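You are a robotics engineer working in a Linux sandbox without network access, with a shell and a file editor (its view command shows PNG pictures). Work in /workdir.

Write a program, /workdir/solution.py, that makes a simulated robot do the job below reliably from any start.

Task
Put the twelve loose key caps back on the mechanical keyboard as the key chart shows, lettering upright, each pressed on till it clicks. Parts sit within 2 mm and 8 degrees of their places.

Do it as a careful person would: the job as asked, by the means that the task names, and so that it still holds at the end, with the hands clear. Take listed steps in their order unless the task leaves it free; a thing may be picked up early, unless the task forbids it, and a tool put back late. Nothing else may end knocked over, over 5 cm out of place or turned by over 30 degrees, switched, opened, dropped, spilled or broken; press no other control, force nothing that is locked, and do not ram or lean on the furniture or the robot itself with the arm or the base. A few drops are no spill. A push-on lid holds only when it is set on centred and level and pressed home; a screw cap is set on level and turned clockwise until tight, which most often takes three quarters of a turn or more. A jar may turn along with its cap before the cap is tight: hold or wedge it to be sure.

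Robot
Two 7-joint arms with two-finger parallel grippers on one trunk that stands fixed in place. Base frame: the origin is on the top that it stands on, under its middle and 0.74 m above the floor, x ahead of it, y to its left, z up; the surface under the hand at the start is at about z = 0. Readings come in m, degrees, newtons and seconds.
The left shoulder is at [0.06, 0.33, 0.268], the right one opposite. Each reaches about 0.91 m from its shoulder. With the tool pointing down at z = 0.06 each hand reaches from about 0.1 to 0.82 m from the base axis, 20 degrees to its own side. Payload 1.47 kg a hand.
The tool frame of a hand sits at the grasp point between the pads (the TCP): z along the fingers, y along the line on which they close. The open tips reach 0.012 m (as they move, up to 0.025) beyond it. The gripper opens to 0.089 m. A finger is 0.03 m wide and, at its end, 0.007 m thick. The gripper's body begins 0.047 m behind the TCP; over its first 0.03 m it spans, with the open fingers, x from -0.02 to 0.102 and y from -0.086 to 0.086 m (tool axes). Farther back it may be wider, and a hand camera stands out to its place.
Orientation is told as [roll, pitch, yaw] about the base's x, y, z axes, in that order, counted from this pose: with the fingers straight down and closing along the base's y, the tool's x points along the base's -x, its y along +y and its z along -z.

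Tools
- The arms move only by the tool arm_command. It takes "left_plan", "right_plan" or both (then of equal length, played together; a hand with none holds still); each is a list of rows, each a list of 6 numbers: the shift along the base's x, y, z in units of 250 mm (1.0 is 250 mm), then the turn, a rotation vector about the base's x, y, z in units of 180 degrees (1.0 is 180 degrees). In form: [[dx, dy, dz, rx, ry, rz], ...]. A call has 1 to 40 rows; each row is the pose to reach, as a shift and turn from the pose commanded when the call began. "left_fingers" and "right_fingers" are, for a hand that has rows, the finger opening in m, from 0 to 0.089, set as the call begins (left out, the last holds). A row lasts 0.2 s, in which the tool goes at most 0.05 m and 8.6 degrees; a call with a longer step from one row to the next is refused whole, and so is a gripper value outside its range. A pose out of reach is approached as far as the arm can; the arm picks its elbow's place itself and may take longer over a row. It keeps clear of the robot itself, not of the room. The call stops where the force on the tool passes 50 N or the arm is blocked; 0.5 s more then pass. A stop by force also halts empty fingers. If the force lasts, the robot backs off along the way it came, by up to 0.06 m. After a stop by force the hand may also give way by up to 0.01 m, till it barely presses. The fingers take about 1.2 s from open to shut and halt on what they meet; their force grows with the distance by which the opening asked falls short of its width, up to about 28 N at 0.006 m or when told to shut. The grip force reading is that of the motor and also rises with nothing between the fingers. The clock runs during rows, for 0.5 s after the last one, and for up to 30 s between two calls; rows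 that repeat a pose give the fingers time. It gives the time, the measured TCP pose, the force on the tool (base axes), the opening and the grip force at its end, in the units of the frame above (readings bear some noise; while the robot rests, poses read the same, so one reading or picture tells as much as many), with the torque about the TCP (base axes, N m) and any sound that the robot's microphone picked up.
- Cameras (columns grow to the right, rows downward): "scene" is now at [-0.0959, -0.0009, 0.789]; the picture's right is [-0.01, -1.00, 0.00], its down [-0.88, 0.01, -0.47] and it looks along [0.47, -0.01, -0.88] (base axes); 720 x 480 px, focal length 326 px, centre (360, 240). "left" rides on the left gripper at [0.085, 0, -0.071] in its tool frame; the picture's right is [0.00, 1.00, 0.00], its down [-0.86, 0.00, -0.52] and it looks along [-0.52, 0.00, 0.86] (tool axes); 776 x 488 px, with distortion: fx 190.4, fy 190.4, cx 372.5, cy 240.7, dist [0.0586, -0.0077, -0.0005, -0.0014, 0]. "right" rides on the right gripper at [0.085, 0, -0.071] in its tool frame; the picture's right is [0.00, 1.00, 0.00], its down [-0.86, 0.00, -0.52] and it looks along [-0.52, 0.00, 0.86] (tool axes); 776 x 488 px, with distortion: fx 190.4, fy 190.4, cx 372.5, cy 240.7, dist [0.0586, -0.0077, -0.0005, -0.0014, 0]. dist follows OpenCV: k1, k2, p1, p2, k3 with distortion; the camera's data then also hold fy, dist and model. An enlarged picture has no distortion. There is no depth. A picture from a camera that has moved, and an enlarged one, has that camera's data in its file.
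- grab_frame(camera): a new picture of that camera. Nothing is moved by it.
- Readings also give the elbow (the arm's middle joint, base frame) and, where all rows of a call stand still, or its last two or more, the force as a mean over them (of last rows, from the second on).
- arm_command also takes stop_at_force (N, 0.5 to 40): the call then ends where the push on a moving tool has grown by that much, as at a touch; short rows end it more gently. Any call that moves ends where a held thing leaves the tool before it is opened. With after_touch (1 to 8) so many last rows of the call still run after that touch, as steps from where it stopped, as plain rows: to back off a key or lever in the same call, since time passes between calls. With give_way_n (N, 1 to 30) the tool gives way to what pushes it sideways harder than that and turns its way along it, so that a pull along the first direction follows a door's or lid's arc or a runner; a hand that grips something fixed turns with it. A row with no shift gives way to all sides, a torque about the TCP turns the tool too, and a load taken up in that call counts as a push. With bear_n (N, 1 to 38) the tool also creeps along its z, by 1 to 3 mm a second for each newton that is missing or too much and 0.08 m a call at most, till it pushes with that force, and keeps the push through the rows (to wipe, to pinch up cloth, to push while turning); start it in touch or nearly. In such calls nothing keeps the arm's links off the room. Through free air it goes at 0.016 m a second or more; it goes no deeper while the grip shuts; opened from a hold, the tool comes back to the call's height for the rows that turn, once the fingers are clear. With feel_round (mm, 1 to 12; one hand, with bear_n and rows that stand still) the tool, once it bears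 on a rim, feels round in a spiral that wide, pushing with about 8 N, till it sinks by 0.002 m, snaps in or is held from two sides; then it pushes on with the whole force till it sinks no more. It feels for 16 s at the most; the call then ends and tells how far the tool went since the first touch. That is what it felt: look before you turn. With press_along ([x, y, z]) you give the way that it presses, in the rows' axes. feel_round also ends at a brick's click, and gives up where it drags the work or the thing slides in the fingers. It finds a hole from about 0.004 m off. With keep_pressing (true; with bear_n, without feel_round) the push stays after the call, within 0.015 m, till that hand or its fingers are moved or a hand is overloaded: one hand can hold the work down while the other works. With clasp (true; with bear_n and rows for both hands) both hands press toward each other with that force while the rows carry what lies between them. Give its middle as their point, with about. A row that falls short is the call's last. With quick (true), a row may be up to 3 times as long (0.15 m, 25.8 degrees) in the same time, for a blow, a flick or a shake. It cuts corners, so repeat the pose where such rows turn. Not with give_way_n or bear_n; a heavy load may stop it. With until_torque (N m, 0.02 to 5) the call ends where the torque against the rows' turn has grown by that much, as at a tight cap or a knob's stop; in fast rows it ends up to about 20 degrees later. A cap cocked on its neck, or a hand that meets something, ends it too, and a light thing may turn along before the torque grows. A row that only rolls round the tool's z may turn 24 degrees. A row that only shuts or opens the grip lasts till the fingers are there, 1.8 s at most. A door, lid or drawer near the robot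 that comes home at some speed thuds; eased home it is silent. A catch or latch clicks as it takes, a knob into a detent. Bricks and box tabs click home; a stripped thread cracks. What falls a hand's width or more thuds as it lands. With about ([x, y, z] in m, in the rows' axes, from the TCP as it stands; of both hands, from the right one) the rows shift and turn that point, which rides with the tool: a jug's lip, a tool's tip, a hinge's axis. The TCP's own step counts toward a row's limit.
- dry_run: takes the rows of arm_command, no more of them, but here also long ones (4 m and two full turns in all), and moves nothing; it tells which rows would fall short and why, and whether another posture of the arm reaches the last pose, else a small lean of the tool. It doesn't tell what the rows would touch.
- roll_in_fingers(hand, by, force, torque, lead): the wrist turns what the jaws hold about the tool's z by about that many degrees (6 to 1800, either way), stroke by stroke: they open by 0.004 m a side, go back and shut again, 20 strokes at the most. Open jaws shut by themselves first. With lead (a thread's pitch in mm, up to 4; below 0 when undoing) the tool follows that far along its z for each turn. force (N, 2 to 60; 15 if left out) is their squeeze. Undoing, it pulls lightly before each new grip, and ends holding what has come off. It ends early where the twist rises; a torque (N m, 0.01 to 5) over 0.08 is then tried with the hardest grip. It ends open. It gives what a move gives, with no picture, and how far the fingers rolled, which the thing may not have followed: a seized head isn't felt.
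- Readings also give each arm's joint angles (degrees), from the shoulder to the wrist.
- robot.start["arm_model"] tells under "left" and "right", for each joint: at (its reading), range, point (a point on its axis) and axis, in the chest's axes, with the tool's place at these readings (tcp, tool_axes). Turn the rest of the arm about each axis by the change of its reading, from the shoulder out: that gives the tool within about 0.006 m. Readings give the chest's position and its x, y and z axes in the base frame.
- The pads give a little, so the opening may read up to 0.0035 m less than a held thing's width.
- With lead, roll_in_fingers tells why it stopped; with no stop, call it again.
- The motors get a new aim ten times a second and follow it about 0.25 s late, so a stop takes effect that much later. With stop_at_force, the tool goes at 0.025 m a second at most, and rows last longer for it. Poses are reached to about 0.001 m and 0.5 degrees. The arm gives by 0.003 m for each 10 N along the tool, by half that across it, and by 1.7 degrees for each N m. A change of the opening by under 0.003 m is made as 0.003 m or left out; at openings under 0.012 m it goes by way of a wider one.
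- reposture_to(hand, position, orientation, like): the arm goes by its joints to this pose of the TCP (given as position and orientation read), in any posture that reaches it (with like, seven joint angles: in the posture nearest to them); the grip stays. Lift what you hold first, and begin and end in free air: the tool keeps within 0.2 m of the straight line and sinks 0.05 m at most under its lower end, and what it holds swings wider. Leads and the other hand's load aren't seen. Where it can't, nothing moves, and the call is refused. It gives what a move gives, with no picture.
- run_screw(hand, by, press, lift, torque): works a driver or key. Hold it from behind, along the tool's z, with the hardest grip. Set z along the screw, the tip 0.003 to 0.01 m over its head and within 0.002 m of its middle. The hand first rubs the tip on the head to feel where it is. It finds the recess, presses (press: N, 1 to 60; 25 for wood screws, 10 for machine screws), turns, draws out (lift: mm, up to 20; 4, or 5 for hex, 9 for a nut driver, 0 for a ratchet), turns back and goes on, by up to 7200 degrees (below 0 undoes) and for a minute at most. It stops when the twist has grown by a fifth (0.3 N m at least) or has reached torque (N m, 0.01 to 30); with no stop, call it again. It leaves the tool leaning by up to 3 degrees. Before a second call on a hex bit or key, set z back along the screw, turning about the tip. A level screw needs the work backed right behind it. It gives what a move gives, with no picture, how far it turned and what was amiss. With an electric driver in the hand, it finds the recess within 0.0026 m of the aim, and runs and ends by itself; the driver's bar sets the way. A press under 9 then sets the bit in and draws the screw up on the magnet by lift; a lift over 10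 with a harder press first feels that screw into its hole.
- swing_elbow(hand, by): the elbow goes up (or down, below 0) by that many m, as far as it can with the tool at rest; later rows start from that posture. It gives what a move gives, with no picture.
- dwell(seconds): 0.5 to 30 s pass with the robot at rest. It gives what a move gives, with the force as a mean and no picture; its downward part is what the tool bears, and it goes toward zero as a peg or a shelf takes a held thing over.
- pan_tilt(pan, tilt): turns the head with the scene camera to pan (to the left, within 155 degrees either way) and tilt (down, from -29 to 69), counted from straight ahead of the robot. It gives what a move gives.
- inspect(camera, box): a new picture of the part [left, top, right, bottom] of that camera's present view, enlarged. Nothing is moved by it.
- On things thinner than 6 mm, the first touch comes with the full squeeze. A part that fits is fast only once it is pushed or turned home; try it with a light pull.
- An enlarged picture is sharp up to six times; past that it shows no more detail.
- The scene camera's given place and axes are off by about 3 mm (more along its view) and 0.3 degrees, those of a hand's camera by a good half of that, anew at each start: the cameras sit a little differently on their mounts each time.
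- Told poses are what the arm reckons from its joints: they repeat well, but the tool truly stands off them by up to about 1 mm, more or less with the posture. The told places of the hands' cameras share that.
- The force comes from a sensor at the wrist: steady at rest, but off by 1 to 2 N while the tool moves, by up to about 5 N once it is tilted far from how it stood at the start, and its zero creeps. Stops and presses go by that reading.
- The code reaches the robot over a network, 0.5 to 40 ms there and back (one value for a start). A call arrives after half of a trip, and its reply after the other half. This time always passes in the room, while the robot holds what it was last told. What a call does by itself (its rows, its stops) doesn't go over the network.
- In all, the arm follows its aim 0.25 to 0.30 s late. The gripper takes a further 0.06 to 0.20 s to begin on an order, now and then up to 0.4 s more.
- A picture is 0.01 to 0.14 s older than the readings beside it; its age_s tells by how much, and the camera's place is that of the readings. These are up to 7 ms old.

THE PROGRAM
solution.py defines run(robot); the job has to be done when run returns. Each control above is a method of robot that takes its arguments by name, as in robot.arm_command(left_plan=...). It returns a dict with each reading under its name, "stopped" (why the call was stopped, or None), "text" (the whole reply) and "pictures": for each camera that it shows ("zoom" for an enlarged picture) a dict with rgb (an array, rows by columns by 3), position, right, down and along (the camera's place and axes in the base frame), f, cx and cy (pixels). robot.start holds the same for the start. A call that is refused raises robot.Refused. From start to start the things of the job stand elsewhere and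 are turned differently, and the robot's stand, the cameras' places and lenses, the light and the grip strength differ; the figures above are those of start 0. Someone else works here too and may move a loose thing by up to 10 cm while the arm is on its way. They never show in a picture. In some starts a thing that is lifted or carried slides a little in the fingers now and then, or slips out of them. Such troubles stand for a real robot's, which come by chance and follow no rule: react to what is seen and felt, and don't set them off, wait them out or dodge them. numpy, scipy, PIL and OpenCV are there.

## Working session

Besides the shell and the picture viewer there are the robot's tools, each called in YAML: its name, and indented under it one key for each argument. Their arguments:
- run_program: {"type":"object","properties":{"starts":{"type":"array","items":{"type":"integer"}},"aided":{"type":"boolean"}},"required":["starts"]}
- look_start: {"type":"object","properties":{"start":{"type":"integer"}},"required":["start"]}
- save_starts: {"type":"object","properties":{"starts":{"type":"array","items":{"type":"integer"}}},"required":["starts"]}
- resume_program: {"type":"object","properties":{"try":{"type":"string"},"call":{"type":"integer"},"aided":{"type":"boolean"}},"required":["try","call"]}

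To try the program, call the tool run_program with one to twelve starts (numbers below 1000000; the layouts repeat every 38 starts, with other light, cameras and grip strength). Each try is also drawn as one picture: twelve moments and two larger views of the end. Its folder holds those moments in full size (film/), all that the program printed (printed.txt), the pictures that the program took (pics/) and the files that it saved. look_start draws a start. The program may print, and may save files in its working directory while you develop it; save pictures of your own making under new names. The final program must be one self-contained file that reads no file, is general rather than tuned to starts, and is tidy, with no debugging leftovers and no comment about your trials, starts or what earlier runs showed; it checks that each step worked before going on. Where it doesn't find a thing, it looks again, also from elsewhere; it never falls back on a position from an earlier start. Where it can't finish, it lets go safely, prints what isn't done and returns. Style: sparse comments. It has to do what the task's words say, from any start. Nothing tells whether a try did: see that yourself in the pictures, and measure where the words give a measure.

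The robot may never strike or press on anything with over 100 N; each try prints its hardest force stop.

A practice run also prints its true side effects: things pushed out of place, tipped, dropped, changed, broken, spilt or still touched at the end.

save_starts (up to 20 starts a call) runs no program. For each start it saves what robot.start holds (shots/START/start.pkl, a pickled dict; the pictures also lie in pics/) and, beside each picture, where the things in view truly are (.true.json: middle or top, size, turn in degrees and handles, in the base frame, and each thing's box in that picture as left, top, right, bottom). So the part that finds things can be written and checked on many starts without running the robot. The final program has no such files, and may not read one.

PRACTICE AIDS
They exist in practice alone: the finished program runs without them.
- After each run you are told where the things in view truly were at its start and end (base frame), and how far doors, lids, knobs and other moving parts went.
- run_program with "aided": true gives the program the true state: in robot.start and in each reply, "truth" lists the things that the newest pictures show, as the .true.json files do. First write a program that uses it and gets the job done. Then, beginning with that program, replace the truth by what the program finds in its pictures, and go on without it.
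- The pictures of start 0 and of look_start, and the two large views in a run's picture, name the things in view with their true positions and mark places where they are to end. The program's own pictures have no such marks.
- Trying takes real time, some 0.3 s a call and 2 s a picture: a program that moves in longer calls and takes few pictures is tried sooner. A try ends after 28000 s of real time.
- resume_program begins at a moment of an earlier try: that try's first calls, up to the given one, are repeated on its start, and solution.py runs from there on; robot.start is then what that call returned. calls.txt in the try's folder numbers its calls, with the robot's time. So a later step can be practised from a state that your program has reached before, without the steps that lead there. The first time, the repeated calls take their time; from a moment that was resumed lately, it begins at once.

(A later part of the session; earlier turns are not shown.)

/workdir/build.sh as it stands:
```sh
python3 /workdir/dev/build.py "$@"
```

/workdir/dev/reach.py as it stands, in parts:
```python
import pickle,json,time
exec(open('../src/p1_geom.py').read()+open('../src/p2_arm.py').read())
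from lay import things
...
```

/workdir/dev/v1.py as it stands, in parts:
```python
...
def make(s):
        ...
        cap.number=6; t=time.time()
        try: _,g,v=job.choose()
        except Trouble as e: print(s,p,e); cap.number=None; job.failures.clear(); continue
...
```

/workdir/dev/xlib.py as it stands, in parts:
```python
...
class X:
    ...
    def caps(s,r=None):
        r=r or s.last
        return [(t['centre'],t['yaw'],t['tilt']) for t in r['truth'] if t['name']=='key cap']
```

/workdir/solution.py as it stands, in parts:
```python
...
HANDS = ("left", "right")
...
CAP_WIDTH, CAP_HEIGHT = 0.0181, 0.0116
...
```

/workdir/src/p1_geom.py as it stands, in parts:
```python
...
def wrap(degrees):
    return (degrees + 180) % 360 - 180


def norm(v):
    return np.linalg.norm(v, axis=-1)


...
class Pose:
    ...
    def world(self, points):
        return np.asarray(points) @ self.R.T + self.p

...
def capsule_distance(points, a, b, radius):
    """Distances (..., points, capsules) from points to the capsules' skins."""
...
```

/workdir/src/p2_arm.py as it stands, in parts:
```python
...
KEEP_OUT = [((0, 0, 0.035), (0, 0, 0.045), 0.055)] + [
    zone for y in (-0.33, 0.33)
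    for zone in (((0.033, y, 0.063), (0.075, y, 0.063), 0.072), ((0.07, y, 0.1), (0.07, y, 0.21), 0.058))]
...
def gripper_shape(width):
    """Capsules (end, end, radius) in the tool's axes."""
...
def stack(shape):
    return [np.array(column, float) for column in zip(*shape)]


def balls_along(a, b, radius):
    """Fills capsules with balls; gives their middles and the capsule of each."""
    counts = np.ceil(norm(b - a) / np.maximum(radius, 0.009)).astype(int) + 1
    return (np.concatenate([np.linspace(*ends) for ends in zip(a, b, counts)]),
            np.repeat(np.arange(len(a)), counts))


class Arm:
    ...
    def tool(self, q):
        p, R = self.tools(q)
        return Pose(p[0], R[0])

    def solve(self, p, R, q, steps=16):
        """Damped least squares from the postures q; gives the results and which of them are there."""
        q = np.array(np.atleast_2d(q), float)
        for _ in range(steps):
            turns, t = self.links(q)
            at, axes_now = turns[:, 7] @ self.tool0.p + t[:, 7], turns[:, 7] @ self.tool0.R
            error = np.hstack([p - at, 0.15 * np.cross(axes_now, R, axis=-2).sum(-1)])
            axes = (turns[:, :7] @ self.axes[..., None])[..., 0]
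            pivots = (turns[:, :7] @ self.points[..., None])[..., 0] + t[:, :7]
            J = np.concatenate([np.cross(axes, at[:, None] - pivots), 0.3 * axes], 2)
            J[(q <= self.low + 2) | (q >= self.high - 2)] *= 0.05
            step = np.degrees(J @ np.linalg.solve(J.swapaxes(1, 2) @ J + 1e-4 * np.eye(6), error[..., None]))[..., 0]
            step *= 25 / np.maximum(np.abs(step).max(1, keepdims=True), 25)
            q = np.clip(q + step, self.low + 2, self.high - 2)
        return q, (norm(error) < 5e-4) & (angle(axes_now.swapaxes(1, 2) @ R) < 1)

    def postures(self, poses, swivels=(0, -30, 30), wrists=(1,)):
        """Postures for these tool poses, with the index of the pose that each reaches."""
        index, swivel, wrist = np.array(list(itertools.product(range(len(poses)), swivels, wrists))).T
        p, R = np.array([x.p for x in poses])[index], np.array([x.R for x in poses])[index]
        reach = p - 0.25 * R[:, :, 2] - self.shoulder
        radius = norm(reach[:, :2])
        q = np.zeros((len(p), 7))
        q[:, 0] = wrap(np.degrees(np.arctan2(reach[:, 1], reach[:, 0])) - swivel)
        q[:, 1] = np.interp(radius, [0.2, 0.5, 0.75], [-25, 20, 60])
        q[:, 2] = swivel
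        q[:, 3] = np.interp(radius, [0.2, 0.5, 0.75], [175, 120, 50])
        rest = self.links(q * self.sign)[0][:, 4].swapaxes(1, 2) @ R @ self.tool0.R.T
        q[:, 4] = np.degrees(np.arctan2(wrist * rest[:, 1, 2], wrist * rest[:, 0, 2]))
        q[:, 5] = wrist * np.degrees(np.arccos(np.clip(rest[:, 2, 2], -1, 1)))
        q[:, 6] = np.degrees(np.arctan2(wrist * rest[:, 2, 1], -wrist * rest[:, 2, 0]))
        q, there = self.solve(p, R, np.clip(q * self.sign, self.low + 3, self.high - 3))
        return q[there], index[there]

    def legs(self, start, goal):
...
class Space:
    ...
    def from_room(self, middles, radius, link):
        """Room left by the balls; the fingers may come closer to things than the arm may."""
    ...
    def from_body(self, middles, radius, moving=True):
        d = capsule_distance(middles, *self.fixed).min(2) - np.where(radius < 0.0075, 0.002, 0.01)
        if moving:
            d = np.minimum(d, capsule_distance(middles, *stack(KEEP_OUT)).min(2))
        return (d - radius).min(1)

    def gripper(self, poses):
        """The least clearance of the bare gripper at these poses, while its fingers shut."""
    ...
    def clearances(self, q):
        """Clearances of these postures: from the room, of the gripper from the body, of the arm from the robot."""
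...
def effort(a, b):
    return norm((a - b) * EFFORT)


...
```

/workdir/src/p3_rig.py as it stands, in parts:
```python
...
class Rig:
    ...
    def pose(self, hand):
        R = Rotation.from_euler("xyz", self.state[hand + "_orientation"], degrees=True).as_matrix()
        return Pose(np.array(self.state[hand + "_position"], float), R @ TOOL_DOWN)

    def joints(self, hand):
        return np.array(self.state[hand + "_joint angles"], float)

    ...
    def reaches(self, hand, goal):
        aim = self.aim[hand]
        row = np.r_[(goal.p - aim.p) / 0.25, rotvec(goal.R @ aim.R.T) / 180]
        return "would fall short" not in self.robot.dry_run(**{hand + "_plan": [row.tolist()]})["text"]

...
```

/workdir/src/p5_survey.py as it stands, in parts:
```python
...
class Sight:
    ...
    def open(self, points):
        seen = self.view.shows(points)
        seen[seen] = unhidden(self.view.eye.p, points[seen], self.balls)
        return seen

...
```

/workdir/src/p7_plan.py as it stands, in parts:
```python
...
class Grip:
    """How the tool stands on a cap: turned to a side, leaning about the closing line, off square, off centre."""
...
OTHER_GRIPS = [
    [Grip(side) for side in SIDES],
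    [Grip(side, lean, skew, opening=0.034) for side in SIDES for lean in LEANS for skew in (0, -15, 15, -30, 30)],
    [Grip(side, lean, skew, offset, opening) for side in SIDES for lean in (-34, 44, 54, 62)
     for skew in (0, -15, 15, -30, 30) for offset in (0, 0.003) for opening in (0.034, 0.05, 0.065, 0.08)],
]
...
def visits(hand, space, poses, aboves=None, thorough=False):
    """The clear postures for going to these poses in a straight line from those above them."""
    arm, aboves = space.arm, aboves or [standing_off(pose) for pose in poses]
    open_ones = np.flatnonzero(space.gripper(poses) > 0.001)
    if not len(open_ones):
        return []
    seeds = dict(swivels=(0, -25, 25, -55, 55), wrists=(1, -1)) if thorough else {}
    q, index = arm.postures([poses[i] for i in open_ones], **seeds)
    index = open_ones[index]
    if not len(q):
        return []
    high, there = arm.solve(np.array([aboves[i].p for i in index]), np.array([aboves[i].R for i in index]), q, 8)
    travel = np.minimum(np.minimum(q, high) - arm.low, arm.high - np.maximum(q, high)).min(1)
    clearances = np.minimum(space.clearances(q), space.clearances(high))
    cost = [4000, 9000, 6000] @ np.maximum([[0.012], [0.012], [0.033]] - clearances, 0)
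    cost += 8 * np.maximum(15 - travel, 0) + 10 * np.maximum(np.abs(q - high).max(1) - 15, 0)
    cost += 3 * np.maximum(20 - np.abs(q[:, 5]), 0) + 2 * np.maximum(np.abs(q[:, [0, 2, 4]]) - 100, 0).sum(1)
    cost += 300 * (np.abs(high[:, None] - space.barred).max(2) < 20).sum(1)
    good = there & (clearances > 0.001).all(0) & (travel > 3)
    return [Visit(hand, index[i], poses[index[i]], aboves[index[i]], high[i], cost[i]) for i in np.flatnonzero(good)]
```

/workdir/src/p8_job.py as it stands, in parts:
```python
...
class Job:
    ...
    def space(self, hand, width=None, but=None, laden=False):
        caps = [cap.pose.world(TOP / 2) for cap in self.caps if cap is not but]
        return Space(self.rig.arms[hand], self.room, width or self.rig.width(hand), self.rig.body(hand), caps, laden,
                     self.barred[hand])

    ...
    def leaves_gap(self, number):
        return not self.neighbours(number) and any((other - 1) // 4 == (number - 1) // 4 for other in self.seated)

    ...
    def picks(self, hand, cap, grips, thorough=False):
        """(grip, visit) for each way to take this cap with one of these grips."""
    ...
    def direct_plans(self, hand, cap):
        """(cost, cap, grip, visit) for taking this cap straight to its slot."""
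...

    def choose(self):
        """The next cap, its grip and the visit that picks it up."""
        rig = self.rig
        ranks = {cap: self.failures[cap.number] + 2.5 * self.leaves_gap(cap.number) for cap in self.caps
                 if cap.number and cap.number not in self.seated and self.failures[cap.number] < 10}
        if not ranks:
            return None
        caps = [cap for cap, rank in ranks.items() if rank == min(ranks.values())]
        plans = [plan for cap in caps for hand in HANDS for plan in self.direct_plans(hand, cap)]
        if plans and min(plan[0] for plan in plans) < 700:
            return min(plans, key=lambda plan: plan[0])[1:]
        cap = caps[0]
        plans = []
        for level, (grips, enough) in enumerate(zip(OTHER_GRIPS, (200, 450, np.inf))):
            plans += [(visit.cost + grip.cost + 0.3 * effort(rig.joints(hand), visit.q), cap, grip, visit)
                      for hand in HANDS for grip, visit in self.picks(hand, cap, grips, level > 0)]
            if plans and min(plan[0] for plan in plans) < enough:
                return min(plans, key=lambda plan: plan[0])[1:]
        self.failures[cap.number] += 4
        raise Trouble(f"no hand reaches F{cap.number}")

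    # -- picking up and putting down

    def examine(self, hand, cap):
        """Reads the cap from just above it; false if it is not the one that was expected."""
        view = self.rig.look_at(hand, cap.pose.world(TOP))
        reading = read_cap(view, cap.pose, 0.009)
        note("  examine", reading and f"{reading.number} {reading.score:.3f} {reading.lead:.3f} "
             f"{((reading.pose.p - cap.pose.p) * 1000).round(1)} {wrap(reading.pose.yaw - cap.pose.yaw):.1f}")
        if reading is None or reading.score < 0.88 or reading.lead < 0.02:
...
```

```bash
cd /workdir; cat > dev/v2.py <<'E'
exec(open('/workdir/dev/v1.py').read().split("if __name__")[0])
for s,p in ((5,(.04,.255)),(30,(.152,-.337)),(34,(.048,-.402))):
    job=make(s); cap=min(job.caps,key=lambda c:norm(c.pose.p[:2]-p)); print(s,cap.pose.yaw,job.room.keyboard.p,[ (c.pose.p[:2]-p).round(3) for c in job.caps if 0<norm(c.pose.p-cap.pose.p)<.08])
    rows=[]
    for o in (.034,.05,.065,.08):
        G=[Grip(a,l,k,off,o) for a in SIDES for l in (-36,-30,-24,-12,24,34,44,54,62) for k in (0,-15,15,-30,30,-42,42) for off in (0,.003,.005)]
        P=[cap.pose*g.tool() for g in G]; sp=job.space('right',o,but=cap)
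        ro=vi=np.inf
        for w in np.arange(o,CAP_WIDTH,-.018):
            a,b,r=stack(gripper_shape(w)+[((0,0,-.16),(0,0,-.24),.038)]); m,ow=balls_along(a,b,r); m=np.array([x.world(m) for x in P]); r=r[ow]
            ro=np.minimum(ro,sp.from_room(m,r,np.full(len(r),7))); vi=np.minimum(vi,sp.from_body(m,r,False))
            if w==o: ko=(capsule_distance(m,*stack(KEEP_OUT)).min(2)-r).min(1)
        rows+=[(min(a,b,c),a,b,c,g) for a,b,c,g in zip(ro,vi,ko,G)]
    for r in sorted(rows,key=lambda r:-r[0])[:9]: print('  room %.4f visual %.4f keep %.4f'%r[1:4],(r[4].side,r[4].lean,r[4].skew,r[4].offset,r[4].opening))
E
python3 dev/v2.py
```

```text
5 96.00000000000001 [0.18 0.05 0.  ] [array([-0.049, -0.01 ])]
  room 0.0071 visual 0.0080 keep 0.0026 (180, 54, 0, 0.005, 0.05)
  room 0.0109 visual 0.0080 keep 0.0025 (180, 54, 0, 0.005, 0.034)
  room 0.0031 visual 0.0037 keep 0.0018 (0, -30, -15, 0.005, 0.05)
  room 0.0017 visual 0.0080 keep 0.0032 (180, 54, 0, 0.005, 0.065)
  room 0.0017 visual 0.0051 keep 0.0015 (180, 44, -15, 0.005, 0.05)
  room 0.0026 visual 0.0053 keep 0.0015 (0, -36, -15, 0.005, 0.05)
  room 0.0035 visual 0.0024 keep 0.0008 (0, -24, -15, 0.005, 0.05)
  room 0.0065 visual 0.0063 keep 0.0008 (180, 54, 0, 0.003, 0.05)
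  room 0.0079 visual 0.0056 keep 0.0008 (0, -36, -15, 0.005, 0.034)
30 140.0 [ 0.2815 -0.4001  0.    ] []
  room 0.0110 visual 0.0199 keep 0.0088 (180, 44, 42, 0.005, 0.065)
  room 0.0106 visual 0.0198 keep 0.0088 (180, 44, 42, 0.005, 0.08)
  room 0.0075 visual 0.0135 keep 0.0082 (0, -24, 30, 0.003, 0.065)
  room 0.0075 visual 0.0154 keep 0.0099 (0, -24, 30, 0.005, 0.065)
  room 0.0075 visual 0.0151 keep 0.0085 (0, -24, 42, 0.005, 0.065)
  room 0.0075 visual 0.0106 keep 0.0088 (0, -24, 30, 0, 0.08)
  room 0.0075 visual 0.0133 keep 0.0112 (0, -24, 30, 0.003, 0.08)
  room 0.0075 visual 0.0151 keep 0.0128 (0, -24, 30, 0.005, 0.08)
  room 0.0075 visual 0.0131 keep 0.0096 (0, -24, 42, 0.003, 0.08)
34 -92.0 [ 0.23 -0.15  0.  ] []
  room 0.0104 visual 0.0112 keep 0.0127 (0, 62, 0, 0.005, 0.08)
  room 0.0104 visual 0.0094 keep 0.0109 (0, 62, 0, 0.003, 0.08)
  room 0.0105 visual 0.0114 keep 0.0086 (0, 62, 0, 0.005, 0.065)
  room 0.0107 visual 0.0075 keep 0.0091 (0, 54, 0, 0.005, 0.08)
  room 0.0105 visual 0.0096 keep 0.0068 (0, 62, 0, 0.003, 0.065)
  room 0.0104 visual 0.0067 keep 0.0082 (0, 62, 0, 0, 0.08)
  room 0.0107 visual 0.0059 keep 0.0073 (0, 54, 0, 0.003, 0.08)
  room 0.0107 visual 0.0078 keep 0.0055 (0, 54, 0, 0.005, 0.065)
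  room 0.0106 visual 0.0118 keep 0.0055 (0, 62, 0, 0.005, 0.05)
```

```bash
cd /workdir; cat > dev/v3.py <<'E'
exec(open('/workdir/dev/v1.py').read().split("if __name__")[0])
for s,p in ((5,(.04,.255)),(30,(.152,-.337)),(34,(.048,-.402))):
    job=make(s); cap=min(job.caps,key=lambda c:norm(c.pose.p[:2]-p)); print(s)
    for c in job.caps[:]:
        if s==5 and 0<norm(c.pose.p-cap.pose.p)<.08: job.caps.remove(c)
    rows=[]
    for h in HANDS:
      for o in (.034,.065,.08):
        G=[Grip(a,l,k,off,o) for a in SIDES for l in (-34,-24,34,44,54,62) for k in (0,-15,15,-30,30,-42,42) for off in (0,.004)]
        P=[cap.pose*g.tool() for g in G]; sp=job.space(h,o,but=cap); gc=sp.gripper(P); ok=np.flatnonzero(gc>.001)
        if not len(ok): continue
        q,ix=sp.arm.postures([P[i] for i in ok],(0,-25,25,-55,55,-85,85,-120,120),(1,-1)); ix=ok[ix]
        if not len(q): continue
        c=sp.clearances(q); tr=np.minimum(q-sp.arm.low,sp.arm.high-q).min(1)
        rows+=[(min(c[0,i],c[2,i],gc[ix[i]],tr[i]/1000),h,c[:,i].round(3),tr[i].round(),G[ix[i]],q[i].round().astype(int)) for i in range(len(q))]
    for r in sorted(rows,key=lambda r:-r[0])[:10]: print('  ',r[1][0],r[2],r[3],(r[4].side,r[4].lean,r[4].skew,r[4].offset,r[4].opening),r[5])
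E
python3 dev/v3.py
```

```text
5
   l [0.01  0.004 0.007] 8.0 (180, 54, 0, 0.004, 0.08) [-25 -18 120 158  20  71 167]
   l [0.01  0.004 0.01 ] 5.0 (180, 54, 0, 0.004, 0.08) [-31 -15 125 158  17  70 170]
   l [0.01  0.004 0.009] 8.0 (180, 54, 0, 0.004, 0.08) [-150  -15 -124  158   -8   68 -167]
   l [0.018 0.004 0.007] 10.0 (180, 44, -15, 0.004, 0.08) [ 27 -17  81 166  20  65 165]
   r [0.018 0.004 0.004] 6.0 (180, 44, -15, 0.004, 0.08) [ 105   31  -13  115 -155    9  169]
   l [0.019 0.005 0.042] 6.0 (0, -34, -15, 0.004, 0.08) [101 -18   0 175   2  57   1]
   l [0.019 0.005 0.043] 6.0 (0, -34, -15, 0.004, 0.08) [ 79 -20  27 175  12  58  -7]
   l [0.019 0.005 0.033] 6.0 (0, -34, -15, 0.004, 0.08) [123 -20 -27 175  -9  58   9]
   l [0.019 0.005 0.045] 7.0 (0, -34, -15, 0.004, 0.08) [ 57 -27  55 174  27  62 -18]
   l [0.019 0.005 0.045] 8.0 (0, -34, -15, 0.004, 0.08) [ 49 -34  66 173  35  66 -25]
30
   r [0.008 0.008 0.062] 24.0 (180, 44, 30, 0.004, 0.065) [ 129  -47 -130  140  151  -59   40]
   r [0.008 0.008 0.057] 27.0 (180, 44, 30, 0.004, 0.065) [-145  -47  130  141 -148  -60  -39]
   r [0.008 0.008 0.062] 22.0 (180, 44, 30, 0.004, 0.065) [ 131  -45 -133  140  153  -58   37]
   r [0.008 0.008 0.058] 25.0 (180, 44, 30, 0.004, 0.065) [-148  -45  133  140 -150  -59  -36]
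   r [0.012 0.008 0.062] 27.0 (180, 44, 42, 0.004, 0.065) [ 137  -47 -130  141  148  -60   39]
   r [0.012 0.008 0.055] 24.0 (180, 44, 42, 0.004, 0.065) [-137  -47  130  140 -151  -59  -40]
   r [0.012 0.008 0.063] 25.0 (180, 44, 42, 0.004, 0.065) [ 139  -45 -133  140  150  -59   36]
   r [0.012 0.008 0.056] 22.0 (180, 44, 42, 0.004, 0.065) [-140  -45  133  140 -153  -58  -37]
   r [0.011 0.008 0.062] 27.0 (180, 44, 42, 0.004, 0.08) [ 137  -47 -130  141  148  -60   39]
   r [0.011 0.008 0.055] 24.0 (180, 44, 42, 0.004, 0.08) [-137  -47  130  140 -151  -59  -40]
34
   r [0.013 0.012 0.083] 15.0 (0, 62, 0, 0.004, 0.08) [  28  -30 -129  151  -22   78 -160]
   r [0.013 0.012 0.057] 16.0 (0, 62, 0, 0.004, 0.08) [144 -30 129 151  19  76 159]
   r [0.009 0.012 0.067] 20.0 (0, 62, 0, 0.004, 0.08) [  44  -66 -133  131  146  -75   44]
   r [0.008 0.012 0.078] 21.0 (0, 62, 0, 0.004, 0.08) [ 123  -61  139  130 -154  -70  -38]
   r [0.009 0.008 0.067] 20.0 (0, 62, 0, 0.004, 0.065) [  44  -66 -133  131  146  -75   44]
   r [0.013 0.008 0.083] 15.0 (0, 62, 0, 0.004, 0.065) [  28  -30 -129  151  -22   78 -160]
   r [0.013 0.008 0.057] 16.0 (0, 62, 0, 0.004, 0.065) [144 -30 129 151  19  76 159]
   r [0.008 0.008 0.078] 21.0 (0, 62, 0, 0.004, 0.065) [ 123  -61  139  130 -154  -70  -38]
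   r [0.013 0.008 0.069] 21.0 (0, 62, 0, 0, 0.08) [  44  -66 -133  132  146  -74   44]
   r [0.013 0.008 0.081] 15.0 (0, 62, 0, 0, 0.08) [  28  -29 -129  152  -21   77 -160]
```

```bash
cd /workdir; python3 - <<'E'
p='src/p2_arm.py'; s=open(p).read()
old=s[s.index('    def postures(self'):s.index('        p, R = np.array([x.p for x in poses])[index]')]
s=s.replace(old,'''    def postures(self, poses, swivels, wrists):
        """Postures for these tool poses, with the index of the pose that each reaches."""
        index, swivel, wrist = np.array(list(itertools.product(range(len(poses)), swivels, wrists))).T
''')
s=s.replace('''        q, there = self.solve(p, R, np.clip(q * self.sign, self.low + 3, self.high - 3))
        return q[there], index[there]
''','''        q = self.solve(p, R, q * self.sign, 6, limited=False)[0]
        q[:, ::2] = wrap(q[:, ::2])
        q, there = self.solve(p, R, np.clip(q, self.low + 3, self.high - 3), 10)
        return q[there], index[there]
''')
s=s.replace('''    def solve(self, p, R, q, steps=16):''','''    def solve(self, p, R, q, steps=16, limited=True):''')
s=s.replace('''        q = np.array(np.atleast_2d(q), float)
        for _ in range(steps):''','''        q = np.array(np.atleast_2d(q), float)
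        leeway = np.where(limited, -2, [180, -2] * 3 + [180])
        low, high = self.low - leeway, self.high + leeway
        for _ in range(steps):''')
s=s.replace("J[(q <= self.low + 2) | (q >= self.high - 2)] *= 0.05","J[(q <= low) | (q >= high)] *= 0.05")
s=s.replace("q = np.clip(q + step, self.low + 2, self.high - 2)","q = np.clip(q + step, low, high)")
open(p,'w').write(s)
p='src/p7_plan.py'; s=open(p).read()
s=s.replace('''    seeds = dict(swivels=(0, -25, 25, -55, 55), wrists=(1, -1)) if thorough else {}
    q, index = arm.postures([poses[i] for i in open_ones], **seeds)
''','''    swivels, wrists = ((0, -25, 25, -50, 50, -75, 75, -105, 105), (1, -1)) if thorough else ((0, -30, 30), (1,))
    q, index = arm.postures([poses[i] for i in open_ones], swivels, wrists)
''')
s=s.replace("for lean in (-34, 44, 54, 62)\n     for skew in (0, -15, 15, -30, 30) for offset","for lean in (-24, -34, 44, 54, 62)\n     for skew in (0, -15, 15, -30, 30, 45) for offset")
open(p,'w').write(s)
p='src/p8_job.py'; s=open(p).read()
old=s[s.index('    def choose(self):'):s.index('    # -- picking up and putting down')]
s=s.replace(old,'''    def other_plans(self, cap):
        """Plans for taking this cap to where it can be gripped better."""
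        plans = []
        for level, (grips, enough) in enumerate(zip(OTHER_GRIPS, (200, 450, np.inf))):
            plans += [(visit.cost + grip.cost + 0.3 * effort(self.rig.joints(hand), visit.q), cap, grip, visit)
                      for hand in HANDS for grip, visit in self.picks(hand, cap, grips, level > 0)]
            if any(plan[0] < enough for plan in plans):
                break
        return plans

    def choose(self):
        """The next cap, its grip and the visit that picks it up."""
        ranks = {cap: self.failures[cap.number] + 2.5 * self.leaves_gap(cap.number) for cap in self.caps
                 if cap.number and cap.number not in self.seated and self.failures[cap.number] < 10}
        for rank in sorted(set(ranks.values())):
            caps = [cap for cap in ranks if ranks[cap] == rank]
            plans = [plan for cap in caps for hand in HANDS for plan in self.direct_plans(hand, cap) if plan[0] < 700]
            for cap in caps:
                plans = plans or self.other_plans(cap)
            if plans:
                return min(plans, key=lambda plan: plan[0])[1:]
        return None

''')
open(p,'w').write(s)
E
sed -i 's/try: _,g,v=job.choose()/try: _,g,v=job.choose() or (_ for _ in ()).throw(Trouble("none"))/' dev/v1.py
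(python3 dev/v1.py 0 5 8 12 > /tmp/o1 2>&1 &  python3 dev/v1.py 25 27 30 32 34 35 > /tmp/o2 2>&1; wait); cat /tmp/o1 /tmp/o2
```

```text
0 [ 0.126 -0.268] 91 l (90, -24, -30, 0, 0.034) [ 33  37  47 117 -21  21 147] 98 route 2 t 0.2 0.3
0 [ 0.052 -0.219] 111 l (270, -24, 0, 0, 0.034) [ 46  26  46 128 -71  27 -99] 62 route 3 t 0.6 1.5
5 [ 0.02  -0.227] 110 l (180, -24, 0, 0, 0.034) [  41   31   54  126  -76   28 -108] 75 route 5 t 0.5 0.8
5 [ 0.031 -0.087] 102 l (270, -24, 0, 0, 0.034) [ 32  17  50 134  14  43  62] 106 route 1 t 0.6 0.0
5 [-0.009  0.245] 109 r (90, -12, -15, 0, 0.034) [  58   32   42  114  -43   36 -135] 27 route 2 t 0.6 0.7
5 [0.04  0.255] none
5 [ 0.143 -0.282] 96 l (0, -24, 0, 0, 0.034) [ 37  43  43 103  -8  36 111] 41 route 2 t 0.2 0.2
8 [-0.041 -0.064] 86 r (270, -24, 0, 0, 0.034) [ 99  11  49 150 126 -41 145] 129 route 5 t 0.2 2.0
8 [0.016 0.084] 96 r (0, -12, 0, 0, 0.034) [ 45  20  49 127 -11  50  39] 32 route 1 t 0.5 0.0
12 [ 0.105 -0.255] 87 l (0, 44, 0, 0, 0.034) [  73   23    5  124   93   27 -129] 93 route 1 t 0.1 0.0
12 [-0.032  0.274] 108 r (180, -24, -30, 0, 0.034) [ 66  35  40 112 -66  38 -93] 101 route 3 t 0.2 1.8
25 [0.152 0.313] 94 r (180, -24, 0, 0, 0.034) [55 48 25 81  7 54 85] 91 route 1 t 0.2 0.0
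27 [ 0.062 -0.242] 88 l (180, 44, 0, 0, 0.034) [ 48  34  20 131 -66 -26  15] 91 route 3 t 0.3 0.5
30 [ 0.152 -0.337] 92 l (0, -24, 45, 0.003, 0.034) [73 57  0 59 25 71 68] 113 route 1 t 0.9 0.0
30 [ 0.098 -0.249] 89 l (180, -34, 0, 0, 0.034) [  84   31  -17  116  -97  -27 -109] 33 route 3 t 0.3 0.6
32 [0.068 0.039] 88 r (90, 34, -15, 0, 0.034) [  29   27   47  123    4   63 -139] 54 route 1 t 0.2 0.0
34 [ 0.048 -0.402] 73 r (0, 62, 0, 0, 0.05) [-36  29 -53 146  16  82 160] 125 route 3 t 0.7 0.5
35 [ 0.041 -0.404] 76 r (270, 62, 15, 0, 0.034) [-35  30 -53 145  15  82 159] 103 route 1 t 0.1 0.0
35 [ 0.088 -0.236] 98 l (0, -34, 0, 0, 0.034) [  77   27   -8  123  -91  -21 -116] 15 route 1 t 0.4 0.0
```

```bash
cd /workdir; sh build.sh
```

```text
1701 lines
```

run_program:
  starts: [5,34,30,8]

```text
start 5: the program ran to its end; ended at 696 s after 677 calls; force stops 0; side effects: none; picture: runs/028_start5/film.png
truly, at the start (base frame, m): key cap middle [0.168, 0.29, 0.006], turned 165.0 degrees; key cap middle [0.263, -0.256, 0.006], turned -90.0 degrees; key cap middle [0.02, -0.227, 0.006], turned 100.0 degrees; key cap middle [0.031, -0.087, 0.006], turned -98.0 degrees; key cap middle [0.403, 0.301, 0.006], turned 43.0 degrees; key cap middle [0.322, -0.04, 0.006], turned -109.0 degrees; key cap middle [-0.009, 0.245, 0.006], turned 7.0 degrees; key cap middle [0.04, 0.255, 0.006], turned 96.0 degrees; key cap middle [0.329, 0.157, 0.006], turned 169.0 degrees; key cap middle [0.143, -0.282, 0.006], turned -145.0 degrees; key cap middle [0.28, -0.115, 0.006], turned -141.0 degrees; key chart middle [0.44, 0.042, 0.089], turned -88.0 degrees; mechanical keyboard middle [0.18, 0.05, 0.018], turned -90.0 degrees; colour ink cartridge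 middle [0.221, 0.749, 0.11], turned -90.0 degrees; inkjet printer middle [0.24, 0.76, 0.063], turned -90.0 degrees
truly, at the end (base frame, m): key cap middle [0.235, 0.176, 0.03], turned -90.0 degrees; key cap middle [0.235, 0.157, 0.03], turned -90.0 degrees; key cap middle [0.235, 0.138, 0.03], turned -90.0 degrees; key cap middle [0.235, 0.119, 0.03], turned -90.0 degrees; key cap middle [0.031, -0.087, 0.006], turned -98.0 degrees; key cap middle [0.235, 0.071, 0.03], turned -90.0 degrees; key cap middle [0.235, 0.052, 0.03], turned -90.0 degrees; key cap middle [-0.009, 0.245, 0.006], turned 7.0 degrees; key cap middle [0.235, 0.005, 0.03], turned -91.0 degrees; key cap middle [0.235, -0.014, 0.03], turned -90.0 degrees; key cap middle [0.235, -0.033, 0.03], turned -90.0 degrees; key cap middle [0.235, -0.052, 0.03], turned -90.0 degrees
TROUBLE the left arm finds no way
TROUBLE the right arm finds no way
TROUBLE the right arm finds no way
TROUBLE the right arm finds no way
TROUBLE the right arm finds no way
TROUBLE the right arm finds no way
TROUBLE the right arm finds no way
TROUBLE the right arm finds no way
TROUBLE the right arm finds no way
seated 10 missing [5, 8] troubles 9

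start 34: the program ran to its end; ended at 563 s after 543 calls; force stops 0; side effects: none; picture: runs/028_start34/film.png
truly, at the start (base frame, m): key cap middle [0.158, 0.17, 0.006], turned 42.0 degrees; key cap middle [0.087, 0.076, 0.006], turned 1.0 degrees; key cap middle [0.187, -0.448, 0.006], turned -89.0 degrees; key cap middle [0.222, -0.486, 0.006], turned 3.0 degrees; key cap middle [0.048, -0.402, 0.006], turned -92.0 degrees; key cap middle [0.304, 0.166, 0.006], turned 64.0 degrees; key cap middle [0.269, -0.417, 0.006], turned -20.0 degrees; key cap middle [0.092, -0.071, 0.006], turned 29.0 degrees; key cap middle [0.245, 0.114, 0.006], turned 90.0 degrees; key cap middle [0.331, 0.055, 0.006], turned 145.0 degrees; key cap middle [0.313, -0.507, 0.006], turned -120.0 degrees; key cap middle [0.351, -0.23, 0.006], turned 130.0 degrees; key chart middle [0.474, -0.165, 0.089], turned -89.0 degrees; mechanical keyboard middle [0.23, -0.15, 0.018], turned -90.0 degrees
truly, at the end (base frame, m): key cap middle [0.285, -0.024, 0.03], turned -90.0 degrees; key cap middle [0.285, -0.043, 0.03], turned -90.0 degrees; key cap middle [0.285, -0.062, 0.03], turned -90.0 degrees; key cap middle [0.285, -0.082, 0.03], turned -90.0 degrees; key cap middle [0.285, -0.11, 0.03], turned -90.0 degrees; key cap middle [0.285, -0.129, 0.03], turned -90.0 degrees; key cap middle [0.285, -0.148, 0.03], turned -90.0 degrees; key cap middle [0.285, -0.167, 0.03], turned -90.0 degrees; key cap middle [0.285, -0.196, 0.03], turned -90.0 degrees; key cap middle [0.284, -0.215, 0.03], turned -90.0 degrees; key cap middle [0.284, -0.234, 0.03], turned -90.0 degrees; key cap middle [0.284, -0.253, 0.03], turned -90.0 degrees
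seated 12 missing [] troubles 0

start 30: the program ran to its end; ended at 586 s after 606 calls; force stops 0; side effects: none; picture: runs/028_start30/film.png
truly, at the start (base frame, m): key cap middle [0.345, -0.1, 0.006], turned -174.0 degrees; key cap middle [0.282, -0.155, 0.006], turned 29.0 degrees; key cap middle [0.245, -0.67, 0.006], turned -162.0 degrees; key cap middle [0.187, -0.667, 0.006], turned 112.0 degrees; key cap middle [0.152, -0.337, 0.006], turned 140.0 degrees; key cap middle [0.318, 0.021, 0.006], turned 150.0 degrees; key cap middle [0.16, -0.586, 0.006], turned -81.0 degrees; key cap middle [0.098, -0.249, 0.006], turned 74.0 degrees; key cap middle [0.162, -0.071, 0.006], turned 94.0 degrees; key cap middle [0.459, -0.112, 0.006], turned 26.0 degrees; key cap middle [0.401, -0.666, 0.006], turned 154.0 degrees; key cap middle [0.391, -0.604, 0.006], turned 172.0 degrees; colour ink cartridge middle [0.321, 0.299, 0.11], turned -90.0 degrees
truly, at the end (base frame, m): key cap middle [0.335, -0.274, 0.03], turned -90.0 degrees; key cap middle [0.335, -0.293, 0.03], turned -90.0 degrees; key cap middle [0.335, -0.312, 0.03], turned -90.0 degrees; key cap middle [0.335, -0.331, 0.03], turned -90.0 degrees; key cap middle [0.335, -0.359, 0.03], turned -90.0 degrees; key cap middle [0.335, -0.378, 0.03], turned -91.0 degrees; key cap middle [0.335, -0.398, 0.03], turned -90.0 degrees; key cap middle [0.335, -0.417, 0.03], turned -90.0 degrees; key cap middle [0.335, -0.445, 0.03], turned -90.0 degrees; key cap middle [0.335, -0.464, 0.03], turned -90.0 degrees; key cap middle [0.335, -0.483, 0.03], turned -90.0 degrees; key cap middle [0.335, -0.502, 0.03], turned -90.0 degrees
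TROUBLE caps are missing
seated 12 missing [] troubles 1

start 8: the program ran to its end; ended at 651 s after 618 calls; force stops 0; side effects: none; picture: runs/028_start8/film.png
truly, at the start (base frame, m): key cap middle [0.183, 0.305, 0.006], turned -109.0 degrees; key cap middle [0.332, 0.27, 0.006], turned 52.0 degrees; key cap middle [0.193, -0.316, 0.006], turned -157.0 degrees; key cap middle [0.139, -0.171, 0.006], turned 129.0 degrees; key cap middle [-0.041, -0.064, 0.006], turned 140.0 degrees; key cap middle [0.287, 0.431, 0.006], turned 146.0 degrees; key cap middle [0.161, -0.215, 0.006], turned -128.0 degrees; key cap middle [0.016, 0.084, 0.006], turned -118.0 degrees; key cap middle [0.186, 0.373, 0.006], turned 71.0 degrees; key cap middle [0.342, 0.209, 0.006], turned 105.0 degrees; key cap middle [0.295, -0.194, 0.006], turned -160.0 degrees; key cap middle [0.319, -0.261, 0.006], turned 166.0 degrees; key chart middle [0.457, 0.126, 0.089], turned -91.0 degrees; mechanical keyboard middle [0.23, 0.05, 0.018], turned -90.0 degrees
truly, at the end (base frame, m): key cap middle [0.285, 0.176, 0.03], turned -90.0 degrees; key cap middle [0.285, 0.157, 0.03], turned -89.0 degrees; key cap middle [0.285, 0.138, 0.03], turned -90.0 degrees; key cap middle [0.285, 0.119, 0.03], turned -90.0 degrees; key cap middle [0.285, 0.091, 0.03], turned -89.0 degrees; key cap middle [0.285, 0.072, 0.03], turned -90.0 degrees; key cap middle [0.285, 0.053, 0.03], turned -90.0 degrees; key cap middle [0.285, 0.033, 0.03], turned -90.0 degrees; key cap middle [0.285, 0.005, 0.03], turned -90.0 degrees; key cap middle [0.285, -0.014, 0.03], turned -90.0 degrees; key cap middle [0.285, -0.033, 0.03], turned -89.0 degrees; key cap middle [0.285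, -0.052, 0.03], turned -89.0 degrees
truly, parts that move: top parts cabinet drawer slides from 0 (shut) to 365 (open) mm: 0 at the start, 0 to 0 on the way, 0 at the end; second parts cabinet drawer slides from 0 (shut) to 365 (open) mm: 0 at the start, 0 to 0 on the way, 0 at the end
TROUBLE F10 is not between the fingers
seated 12 missing [] troubles 1
```

```bash
cd /workdir; ls; ls src dev; wc -l src/*; cat build.sh; tail -80 runs/028_start5/notes.txt
```

```text
build.sh
dev
pics
runs
shots
solution.py
src
start0
dev:
a.png
at.py
b1.py
b2.py
b3.py
b4.py
b5.py
body0.py
bound.pkl
bound2.pkl
build.py
c1.py
e1.py
e2.py
e3.py
e4.py
e5.py
e6.py
e7.py
f1.py
f2.py
f3.py
g1.py
g2.py
g3.py
g4.py
h1.py
harness.py
ink.pkl
k0.py
kin0.py
lay.png
lay.py
load.py
m0.png
m1.png
m2.png
m3.png
mk.py
mont.py
n1.py
ov.py
ov2.py
r1.py
r2.py
r3.py
r4.py
r5.py
reach.py
s1.py
truthlib.py
v1.py
v2.py
v3.py
x1.py
x2.py
x3.py
xlib.py

src:
p1_geom.py
p2_arm.py
p3_rig.py
p4_legend.py
p5_survey.py
p6_close.py
p7_plan.py
p8_job.py
   99 src/p1_geom.py
  371 src/p2_arm.py
  179 src/p3_rig.py
  141 src/p4_legend.py
  152 src/p5_survey.py
   80 src/p6_close.py
  104 src/p7_plan.py
  458 src/p8_job.py
 1584 total
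python3 /workdir/dev/build.py "$@"
@ 531 t 561.1 back off
  travel right 1 2 off 0.3 t 566.1
survey 0.695 [0.1759 0.0482 0.    ] -89.9404 0.9623 [(0, 0.0), (5, 0.98), (8, 0.99)]
@ 540 t 566.1
F8 [-0.009   0.2446  0.    ] 7 Grip(side=90, lean=-24, skew=-15, offset=0, opening=0.034, flips=False) right [  51.   31.   46.  122.  -71.   26. -110.] 10
  SPLIT @ 543 2 right [23.0, -5.0, 21.0, 100.0, -24.0, 80.0, -55.0] [29.0, 2.0, 36.0, 113.0, -35.0, 57.0, -83.0]
  SPLIT @ 544 2 right [34.0, 1.0, 31.0, 114.0, -35.0, 57.0, -83.0] [36.0, 9.0, 51.0, 126.0, -46.0, 34.0, -111.0]
  SPLIT @ 544 1 right [34.0, 1.0, 31.0, 114.0, -35.0, 57.0, -83.0] [35.0, 5.0, 41.0, 120.0, -41.0, 46.0, -97.0]
  SPLIT @ 545 1 right [39.0, 5.0, 37.0, 120.0, -40.0, 45.0, -97.0] [36.0, 9.0, 51.0, 126.0, -46.0, 34.0, -111.0]
  SPLIT @ 545 0 right [39.0, 5.0, 37.0, 120.0, -40.0, 45.0, -97.0] [37.0, 7.0, 44.0, 123.0, -43.0, 40.0, -104.0]
  SPLIT @ 546 0 right [42.0, 6.0, 40.0, 123.0, -42.0, 39.0, -104.0] [36.0, 9.0, 51.0, 126.0, -46.0, 34.0, -111.0]
TROUBLE the right arm finds no way
@ 546 t 577.6 back off
  travel right 1 2 off 0.5 t 583.3
survey 0.696 [0.1759 0.0482 0.    ] -89.9672 0.9623 [(0, 0.0), (5, 0.99), (8, 0.99)]
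@ 555 t 583.3
F8 [-0.009   0.2446  0.    ] 7 Grip(side=90, lean=-24, skew=0, offset=0, opening=0.034, flips=False) right [  54.   28.   39.  125.  -58.   15. -136.] 76
  SPLIT @ 558 2 right [12.0, -8.0, 35.0, 98.0, -6.0, 80.0, -81.0] [16.0, -3.0, 54.0, 110.0, -9.0, 57.0, -122.0]
  SPLIT @ 559 2 right [25.0, -2.0, 44.0, 110.0, -10.0, 57.0, -122.0] [20.0, 3.0, 73.0, 122.0, -12.0, 34.0, -163.0]
  SPLIT @ 559 1 right [25.0, -2.0, 44.0, 110.0, -10.0, 57.0, -122.0] [22.0, 0.0, 58.0, 116.0, -11.0, 45.0, -142.0]
  SPLIT @ 560 1 right [32.0, 0.0, 49.0, 116.0, -11.0, 45.0, -142.0] [20.0, 3.0, 73.0, 122.0, -12.0, 34.0, -163.0]
  SPLIT @ 560 0 right [32.0, 0.0, 49.0, 116.0, -11.0, 45.0, -142.0] [26.0, 2.0, 61.0, 119.0, -11.0, 39.0, -153.0]
TROUBLE the right arm finds no way
@ 560 t 596.2 back off
  travel right 1 2 off 1.2 t 601.8
survey 0.6965 [0.176 0.048 0.   ] -89.9543 0.9628 [(0, 0.0), (0, 0.0), (5, 0.98), (8, 0.99)]
@ 570 t 601.8
F8 [-0.009   0.2446  0.    ] 7 Grip(side=270, lean=24, skew=0, offset=0, opening=0.034, flips=False) right [ 54.  28.  39. 125. -58.  15.  44.] 79
  SPLIT @ 574 2 right [18.0, -4.0, 56.0, 94.0, 59.0, 108.0, 43.0] [29.0, -3.0, 59.0, 93.0, 30.0, 93.0, 21.0]
  SPLIT @ 575 2 right [23.0, -4.0, 64.0, 94.0, 31.0, 93.0, 20.0] [39.0, -1.0, 61.0, 93.0, 2.0, 78.0, -1.0]
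  SPLIT @ 575 1 right [23.0, -4.0, 64.0, 94.0, 31.0, 93.0, 20.0] [31.0, -3.0, 63.0, 93.0, 16.0, 86.0, 10.0]
  SPLIT @ 576 1 right [26.0, -3.0, 67.0, 93.0, 17.0, 86.0, 9.0] [39.0, -1.0, 61.0, 93.0, 2.0, 78.0, -1.0]
  SPLIT @ 576 0 right [26.0, -3.0, 67.0, 93.0, 17.0, 86.0, 9.0] [32.0, -2.0, 64.0, 93.0, 10.0, 82.0, 4.0]
TROUBLE the right arm finds no way
@ 576 t 616.6 back off
  travel right 1 2 off 0.8 t 622.2
survey 0.6975 [0.1759 0.048  0.    ] -89.9592 0.9607 [(0, 0.0), (5, 0.98), (8, 0.99)]
@ 585 t 622.2
F8 [-0.009   0.2446  0.    ] 7 Grip(side=90, lean=-12, skew=0, offset=0, opening=0.034, flips=False) right [  74.   26.   23.  117.  -20.   28. -166.] 133
  SPLIT @ 588 2 right [26.0, -0.0, 18.0, 96.0, -4.0, 84.0, -80.0] [49.0, 9.0, 18.0, 107.0, -7.0, 63.0, -119.0]
  SPLIT @ 589 2 right [48.0, 9.0, 19.0, 106.0, -7.0, 63.0, -119.0] [71.0, 19.0, 18.0, 117.0, -9.0, 42.0, -159.0]
  SPLIT @ 589 1 right [48.0, 9.0, 19.0, 106.0, -7.0, 63.0, -119.0] [60.0, 14.0, 18.0, 112.0, -8.0, 52.0, -139.0]
  SPLIT @ 590 1 right [58.0, 14.0, 21.0, 112.0, -9.0, 52.0, -138.0] [71.0, 19.0, 18.0, 117.0, -9.0, 42.0, -159.0]
  SPLIT @ 590 0 right [58.0, 14.0, 21.0, 112.0, -9.0, 52.0, -138.0] [64.0, 16.0, 19.0, 115.0, -9.0, 47.0, -149.0]
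TROUBLE the right arm finds no way
@ 590 t 633.9 back off
  travel right 1 2 off 0.9 t 639.6
survey 0.6971 [0.1759 0.0483 0.    ] -89.9472 0.9624 [(0, 0.0), (5, 0.99), (8, 0.99)]
@ 599 t 639.6
F8 [-0.009   0.2446  0.    ] 7 Grip(side=90, lean=-12, skew=-15, offset=0, opening=0.034, flips=False) right [ 74.  58.  51.  75. 125. -60.  50.] 72
  SPLIT @ 601 2 right [1.0, -20.0, -0.0, 75.0, -0.0, 125.0, 0.0] [11.0, -6.0, 14.0, 78.0, 31.0, 80.0, 10.0]
  SPLIT @ 602 2 right [13.0, -6.0, 12.0, 78.0, 31.0, 80.0, 10.0] [21.0, 9.0, 27.0, 81.0, 63.0, 36.0, 20.0]
  SPLIT @ 602 1 right [13.0, -6.0, 12.0, 78.0, 31.0, 80.0, 10.0] [17.0, 1.0, 20.0, 79.0, 47.0, 58.0, 15.0]
  SPLIT @ 603 1 right [19.0, 1.0, 18.0, 79.0, 47.0, 59.0, 15.0] [21.0, 9.0, 27.0, 81.0, 63.0, 36.0, 20.0]
  SPLIT @ 606 2 right [43.0, 37.0, 54.0, 86.0, 127.0, -53.0, 39.0] [50.0, 37.0, 58.0, 86.0, 133.0, -60.0, 41.0]
  SPLIT @ 606 1 right [43.0, 37.0, 54.0, 86.0, 127.0, -53.0, 39.0] [46.0, 37.0, 56.0, 86.0, 130.0, -56.0, 40.0]
  SPLIT @ 607 1 right [46.0, 37.0, 56.0, 86.0, 130.0, -56.0, 40.0] [50.0, 37.0, 58.0, 86.0, 133.0, -60.0, 41.0]
  SPLIT @ 607 0 right [46.0, 37.0, 56.0, 86.0, 130.0, -56.0, 40.0] [48.0, 37.0, 57.0, 86.0, 132.0, -58.0, 41.0]
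TROUBLE the right arm finds no way
@ 607 t 655.0 back off
  travel right 1 3 off 0.5 t 662.2
survey 0.6974 [0.176 0.048 0.   ] -89.9572 0.9599 [(0, 0.0), (5, 0.98), (8, 0.99)]
@ 617 t 662.2
F8 [-0.009   0.2446  0.    ] 7 Grip(side=0, lean=-24, skew=15, offset=0, opening=0.034, flips=False) right [ 63.  45.  54. 102. -68.  68. -56.] 80
  SPLIT @ 620 2 right [27.0, 8.0, 32.0, 90.0, -32.0, 106.0, -28.0] [42.0, 22.0, 46.0, 97.0, -47.0, 97.0, -41.0]
  SPLIT @ 621 2 right [43.0, 21.0, 44.0, 98.0, -46.0, 96.0, -42.0] [57.0, 36.0, 60.0, 105.0, -63.0, 87.0, -55.0]
  SPLIT @ 621 1 right [43.0, 21.0, 44.0, 98.0, -46.0, 96.0, -42.0] [50.0, 28.0, 52.0, 101.0, -54.0, 91.0, -48.0]
  SPLIT @ 621 0 right [43.0, 21.0, 44.0, 98.0, -46.0, 96.0, -42.0] [47.0, 25.0, 48.0, 100.0, -50.0, 94.0, -45.0]
TROUBLE the right arm finds no way
@ 621 t 671.3 back off
  travel right 1 1 off 1.4 t 675.1
survey 0.6911 [0.1758 0.0484 0.    ] -89.9573 0.9609 [(0, 0.0), (5, 0.99), (8, 0.99)]
@ 629 t 675.1
F8 [-0.009   0.2446  0.    ] 7 Grip(side=0, lean=-12, skew=30, offset=0, opening=0.034, flips=False) right [ 63.  37.  44. 106. -48.  51. -84.] 59
  SPLIT @ 634 2 right [44.0, 23.0, 77.0, 91.0, -29.0, 88.0, -91.0] [53.0, 30.0, 61.0, 98.0, -39.0, 69.0, -88.0]
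  SPLIT @ 634 1 right [44.0, 23.0, 77.0, 91.0, -29.0, 88.0, -91.0] [49.0, 26.0, 69.0, 94.0, -34.0, 79.0, -89.0]
  SPLIT @ 634 0 right [44.0, 23.0, 77.0, 91.0, -29.0, 88.0, -91.0] [46.0, 24.0, 73.0, 93.0, -32.0, 83.0, -90.0]
TROUBLE the right arm finds no way
@ 634 t 689.5 back off
  travel right 3 4 off 0.5 t 696.5
```

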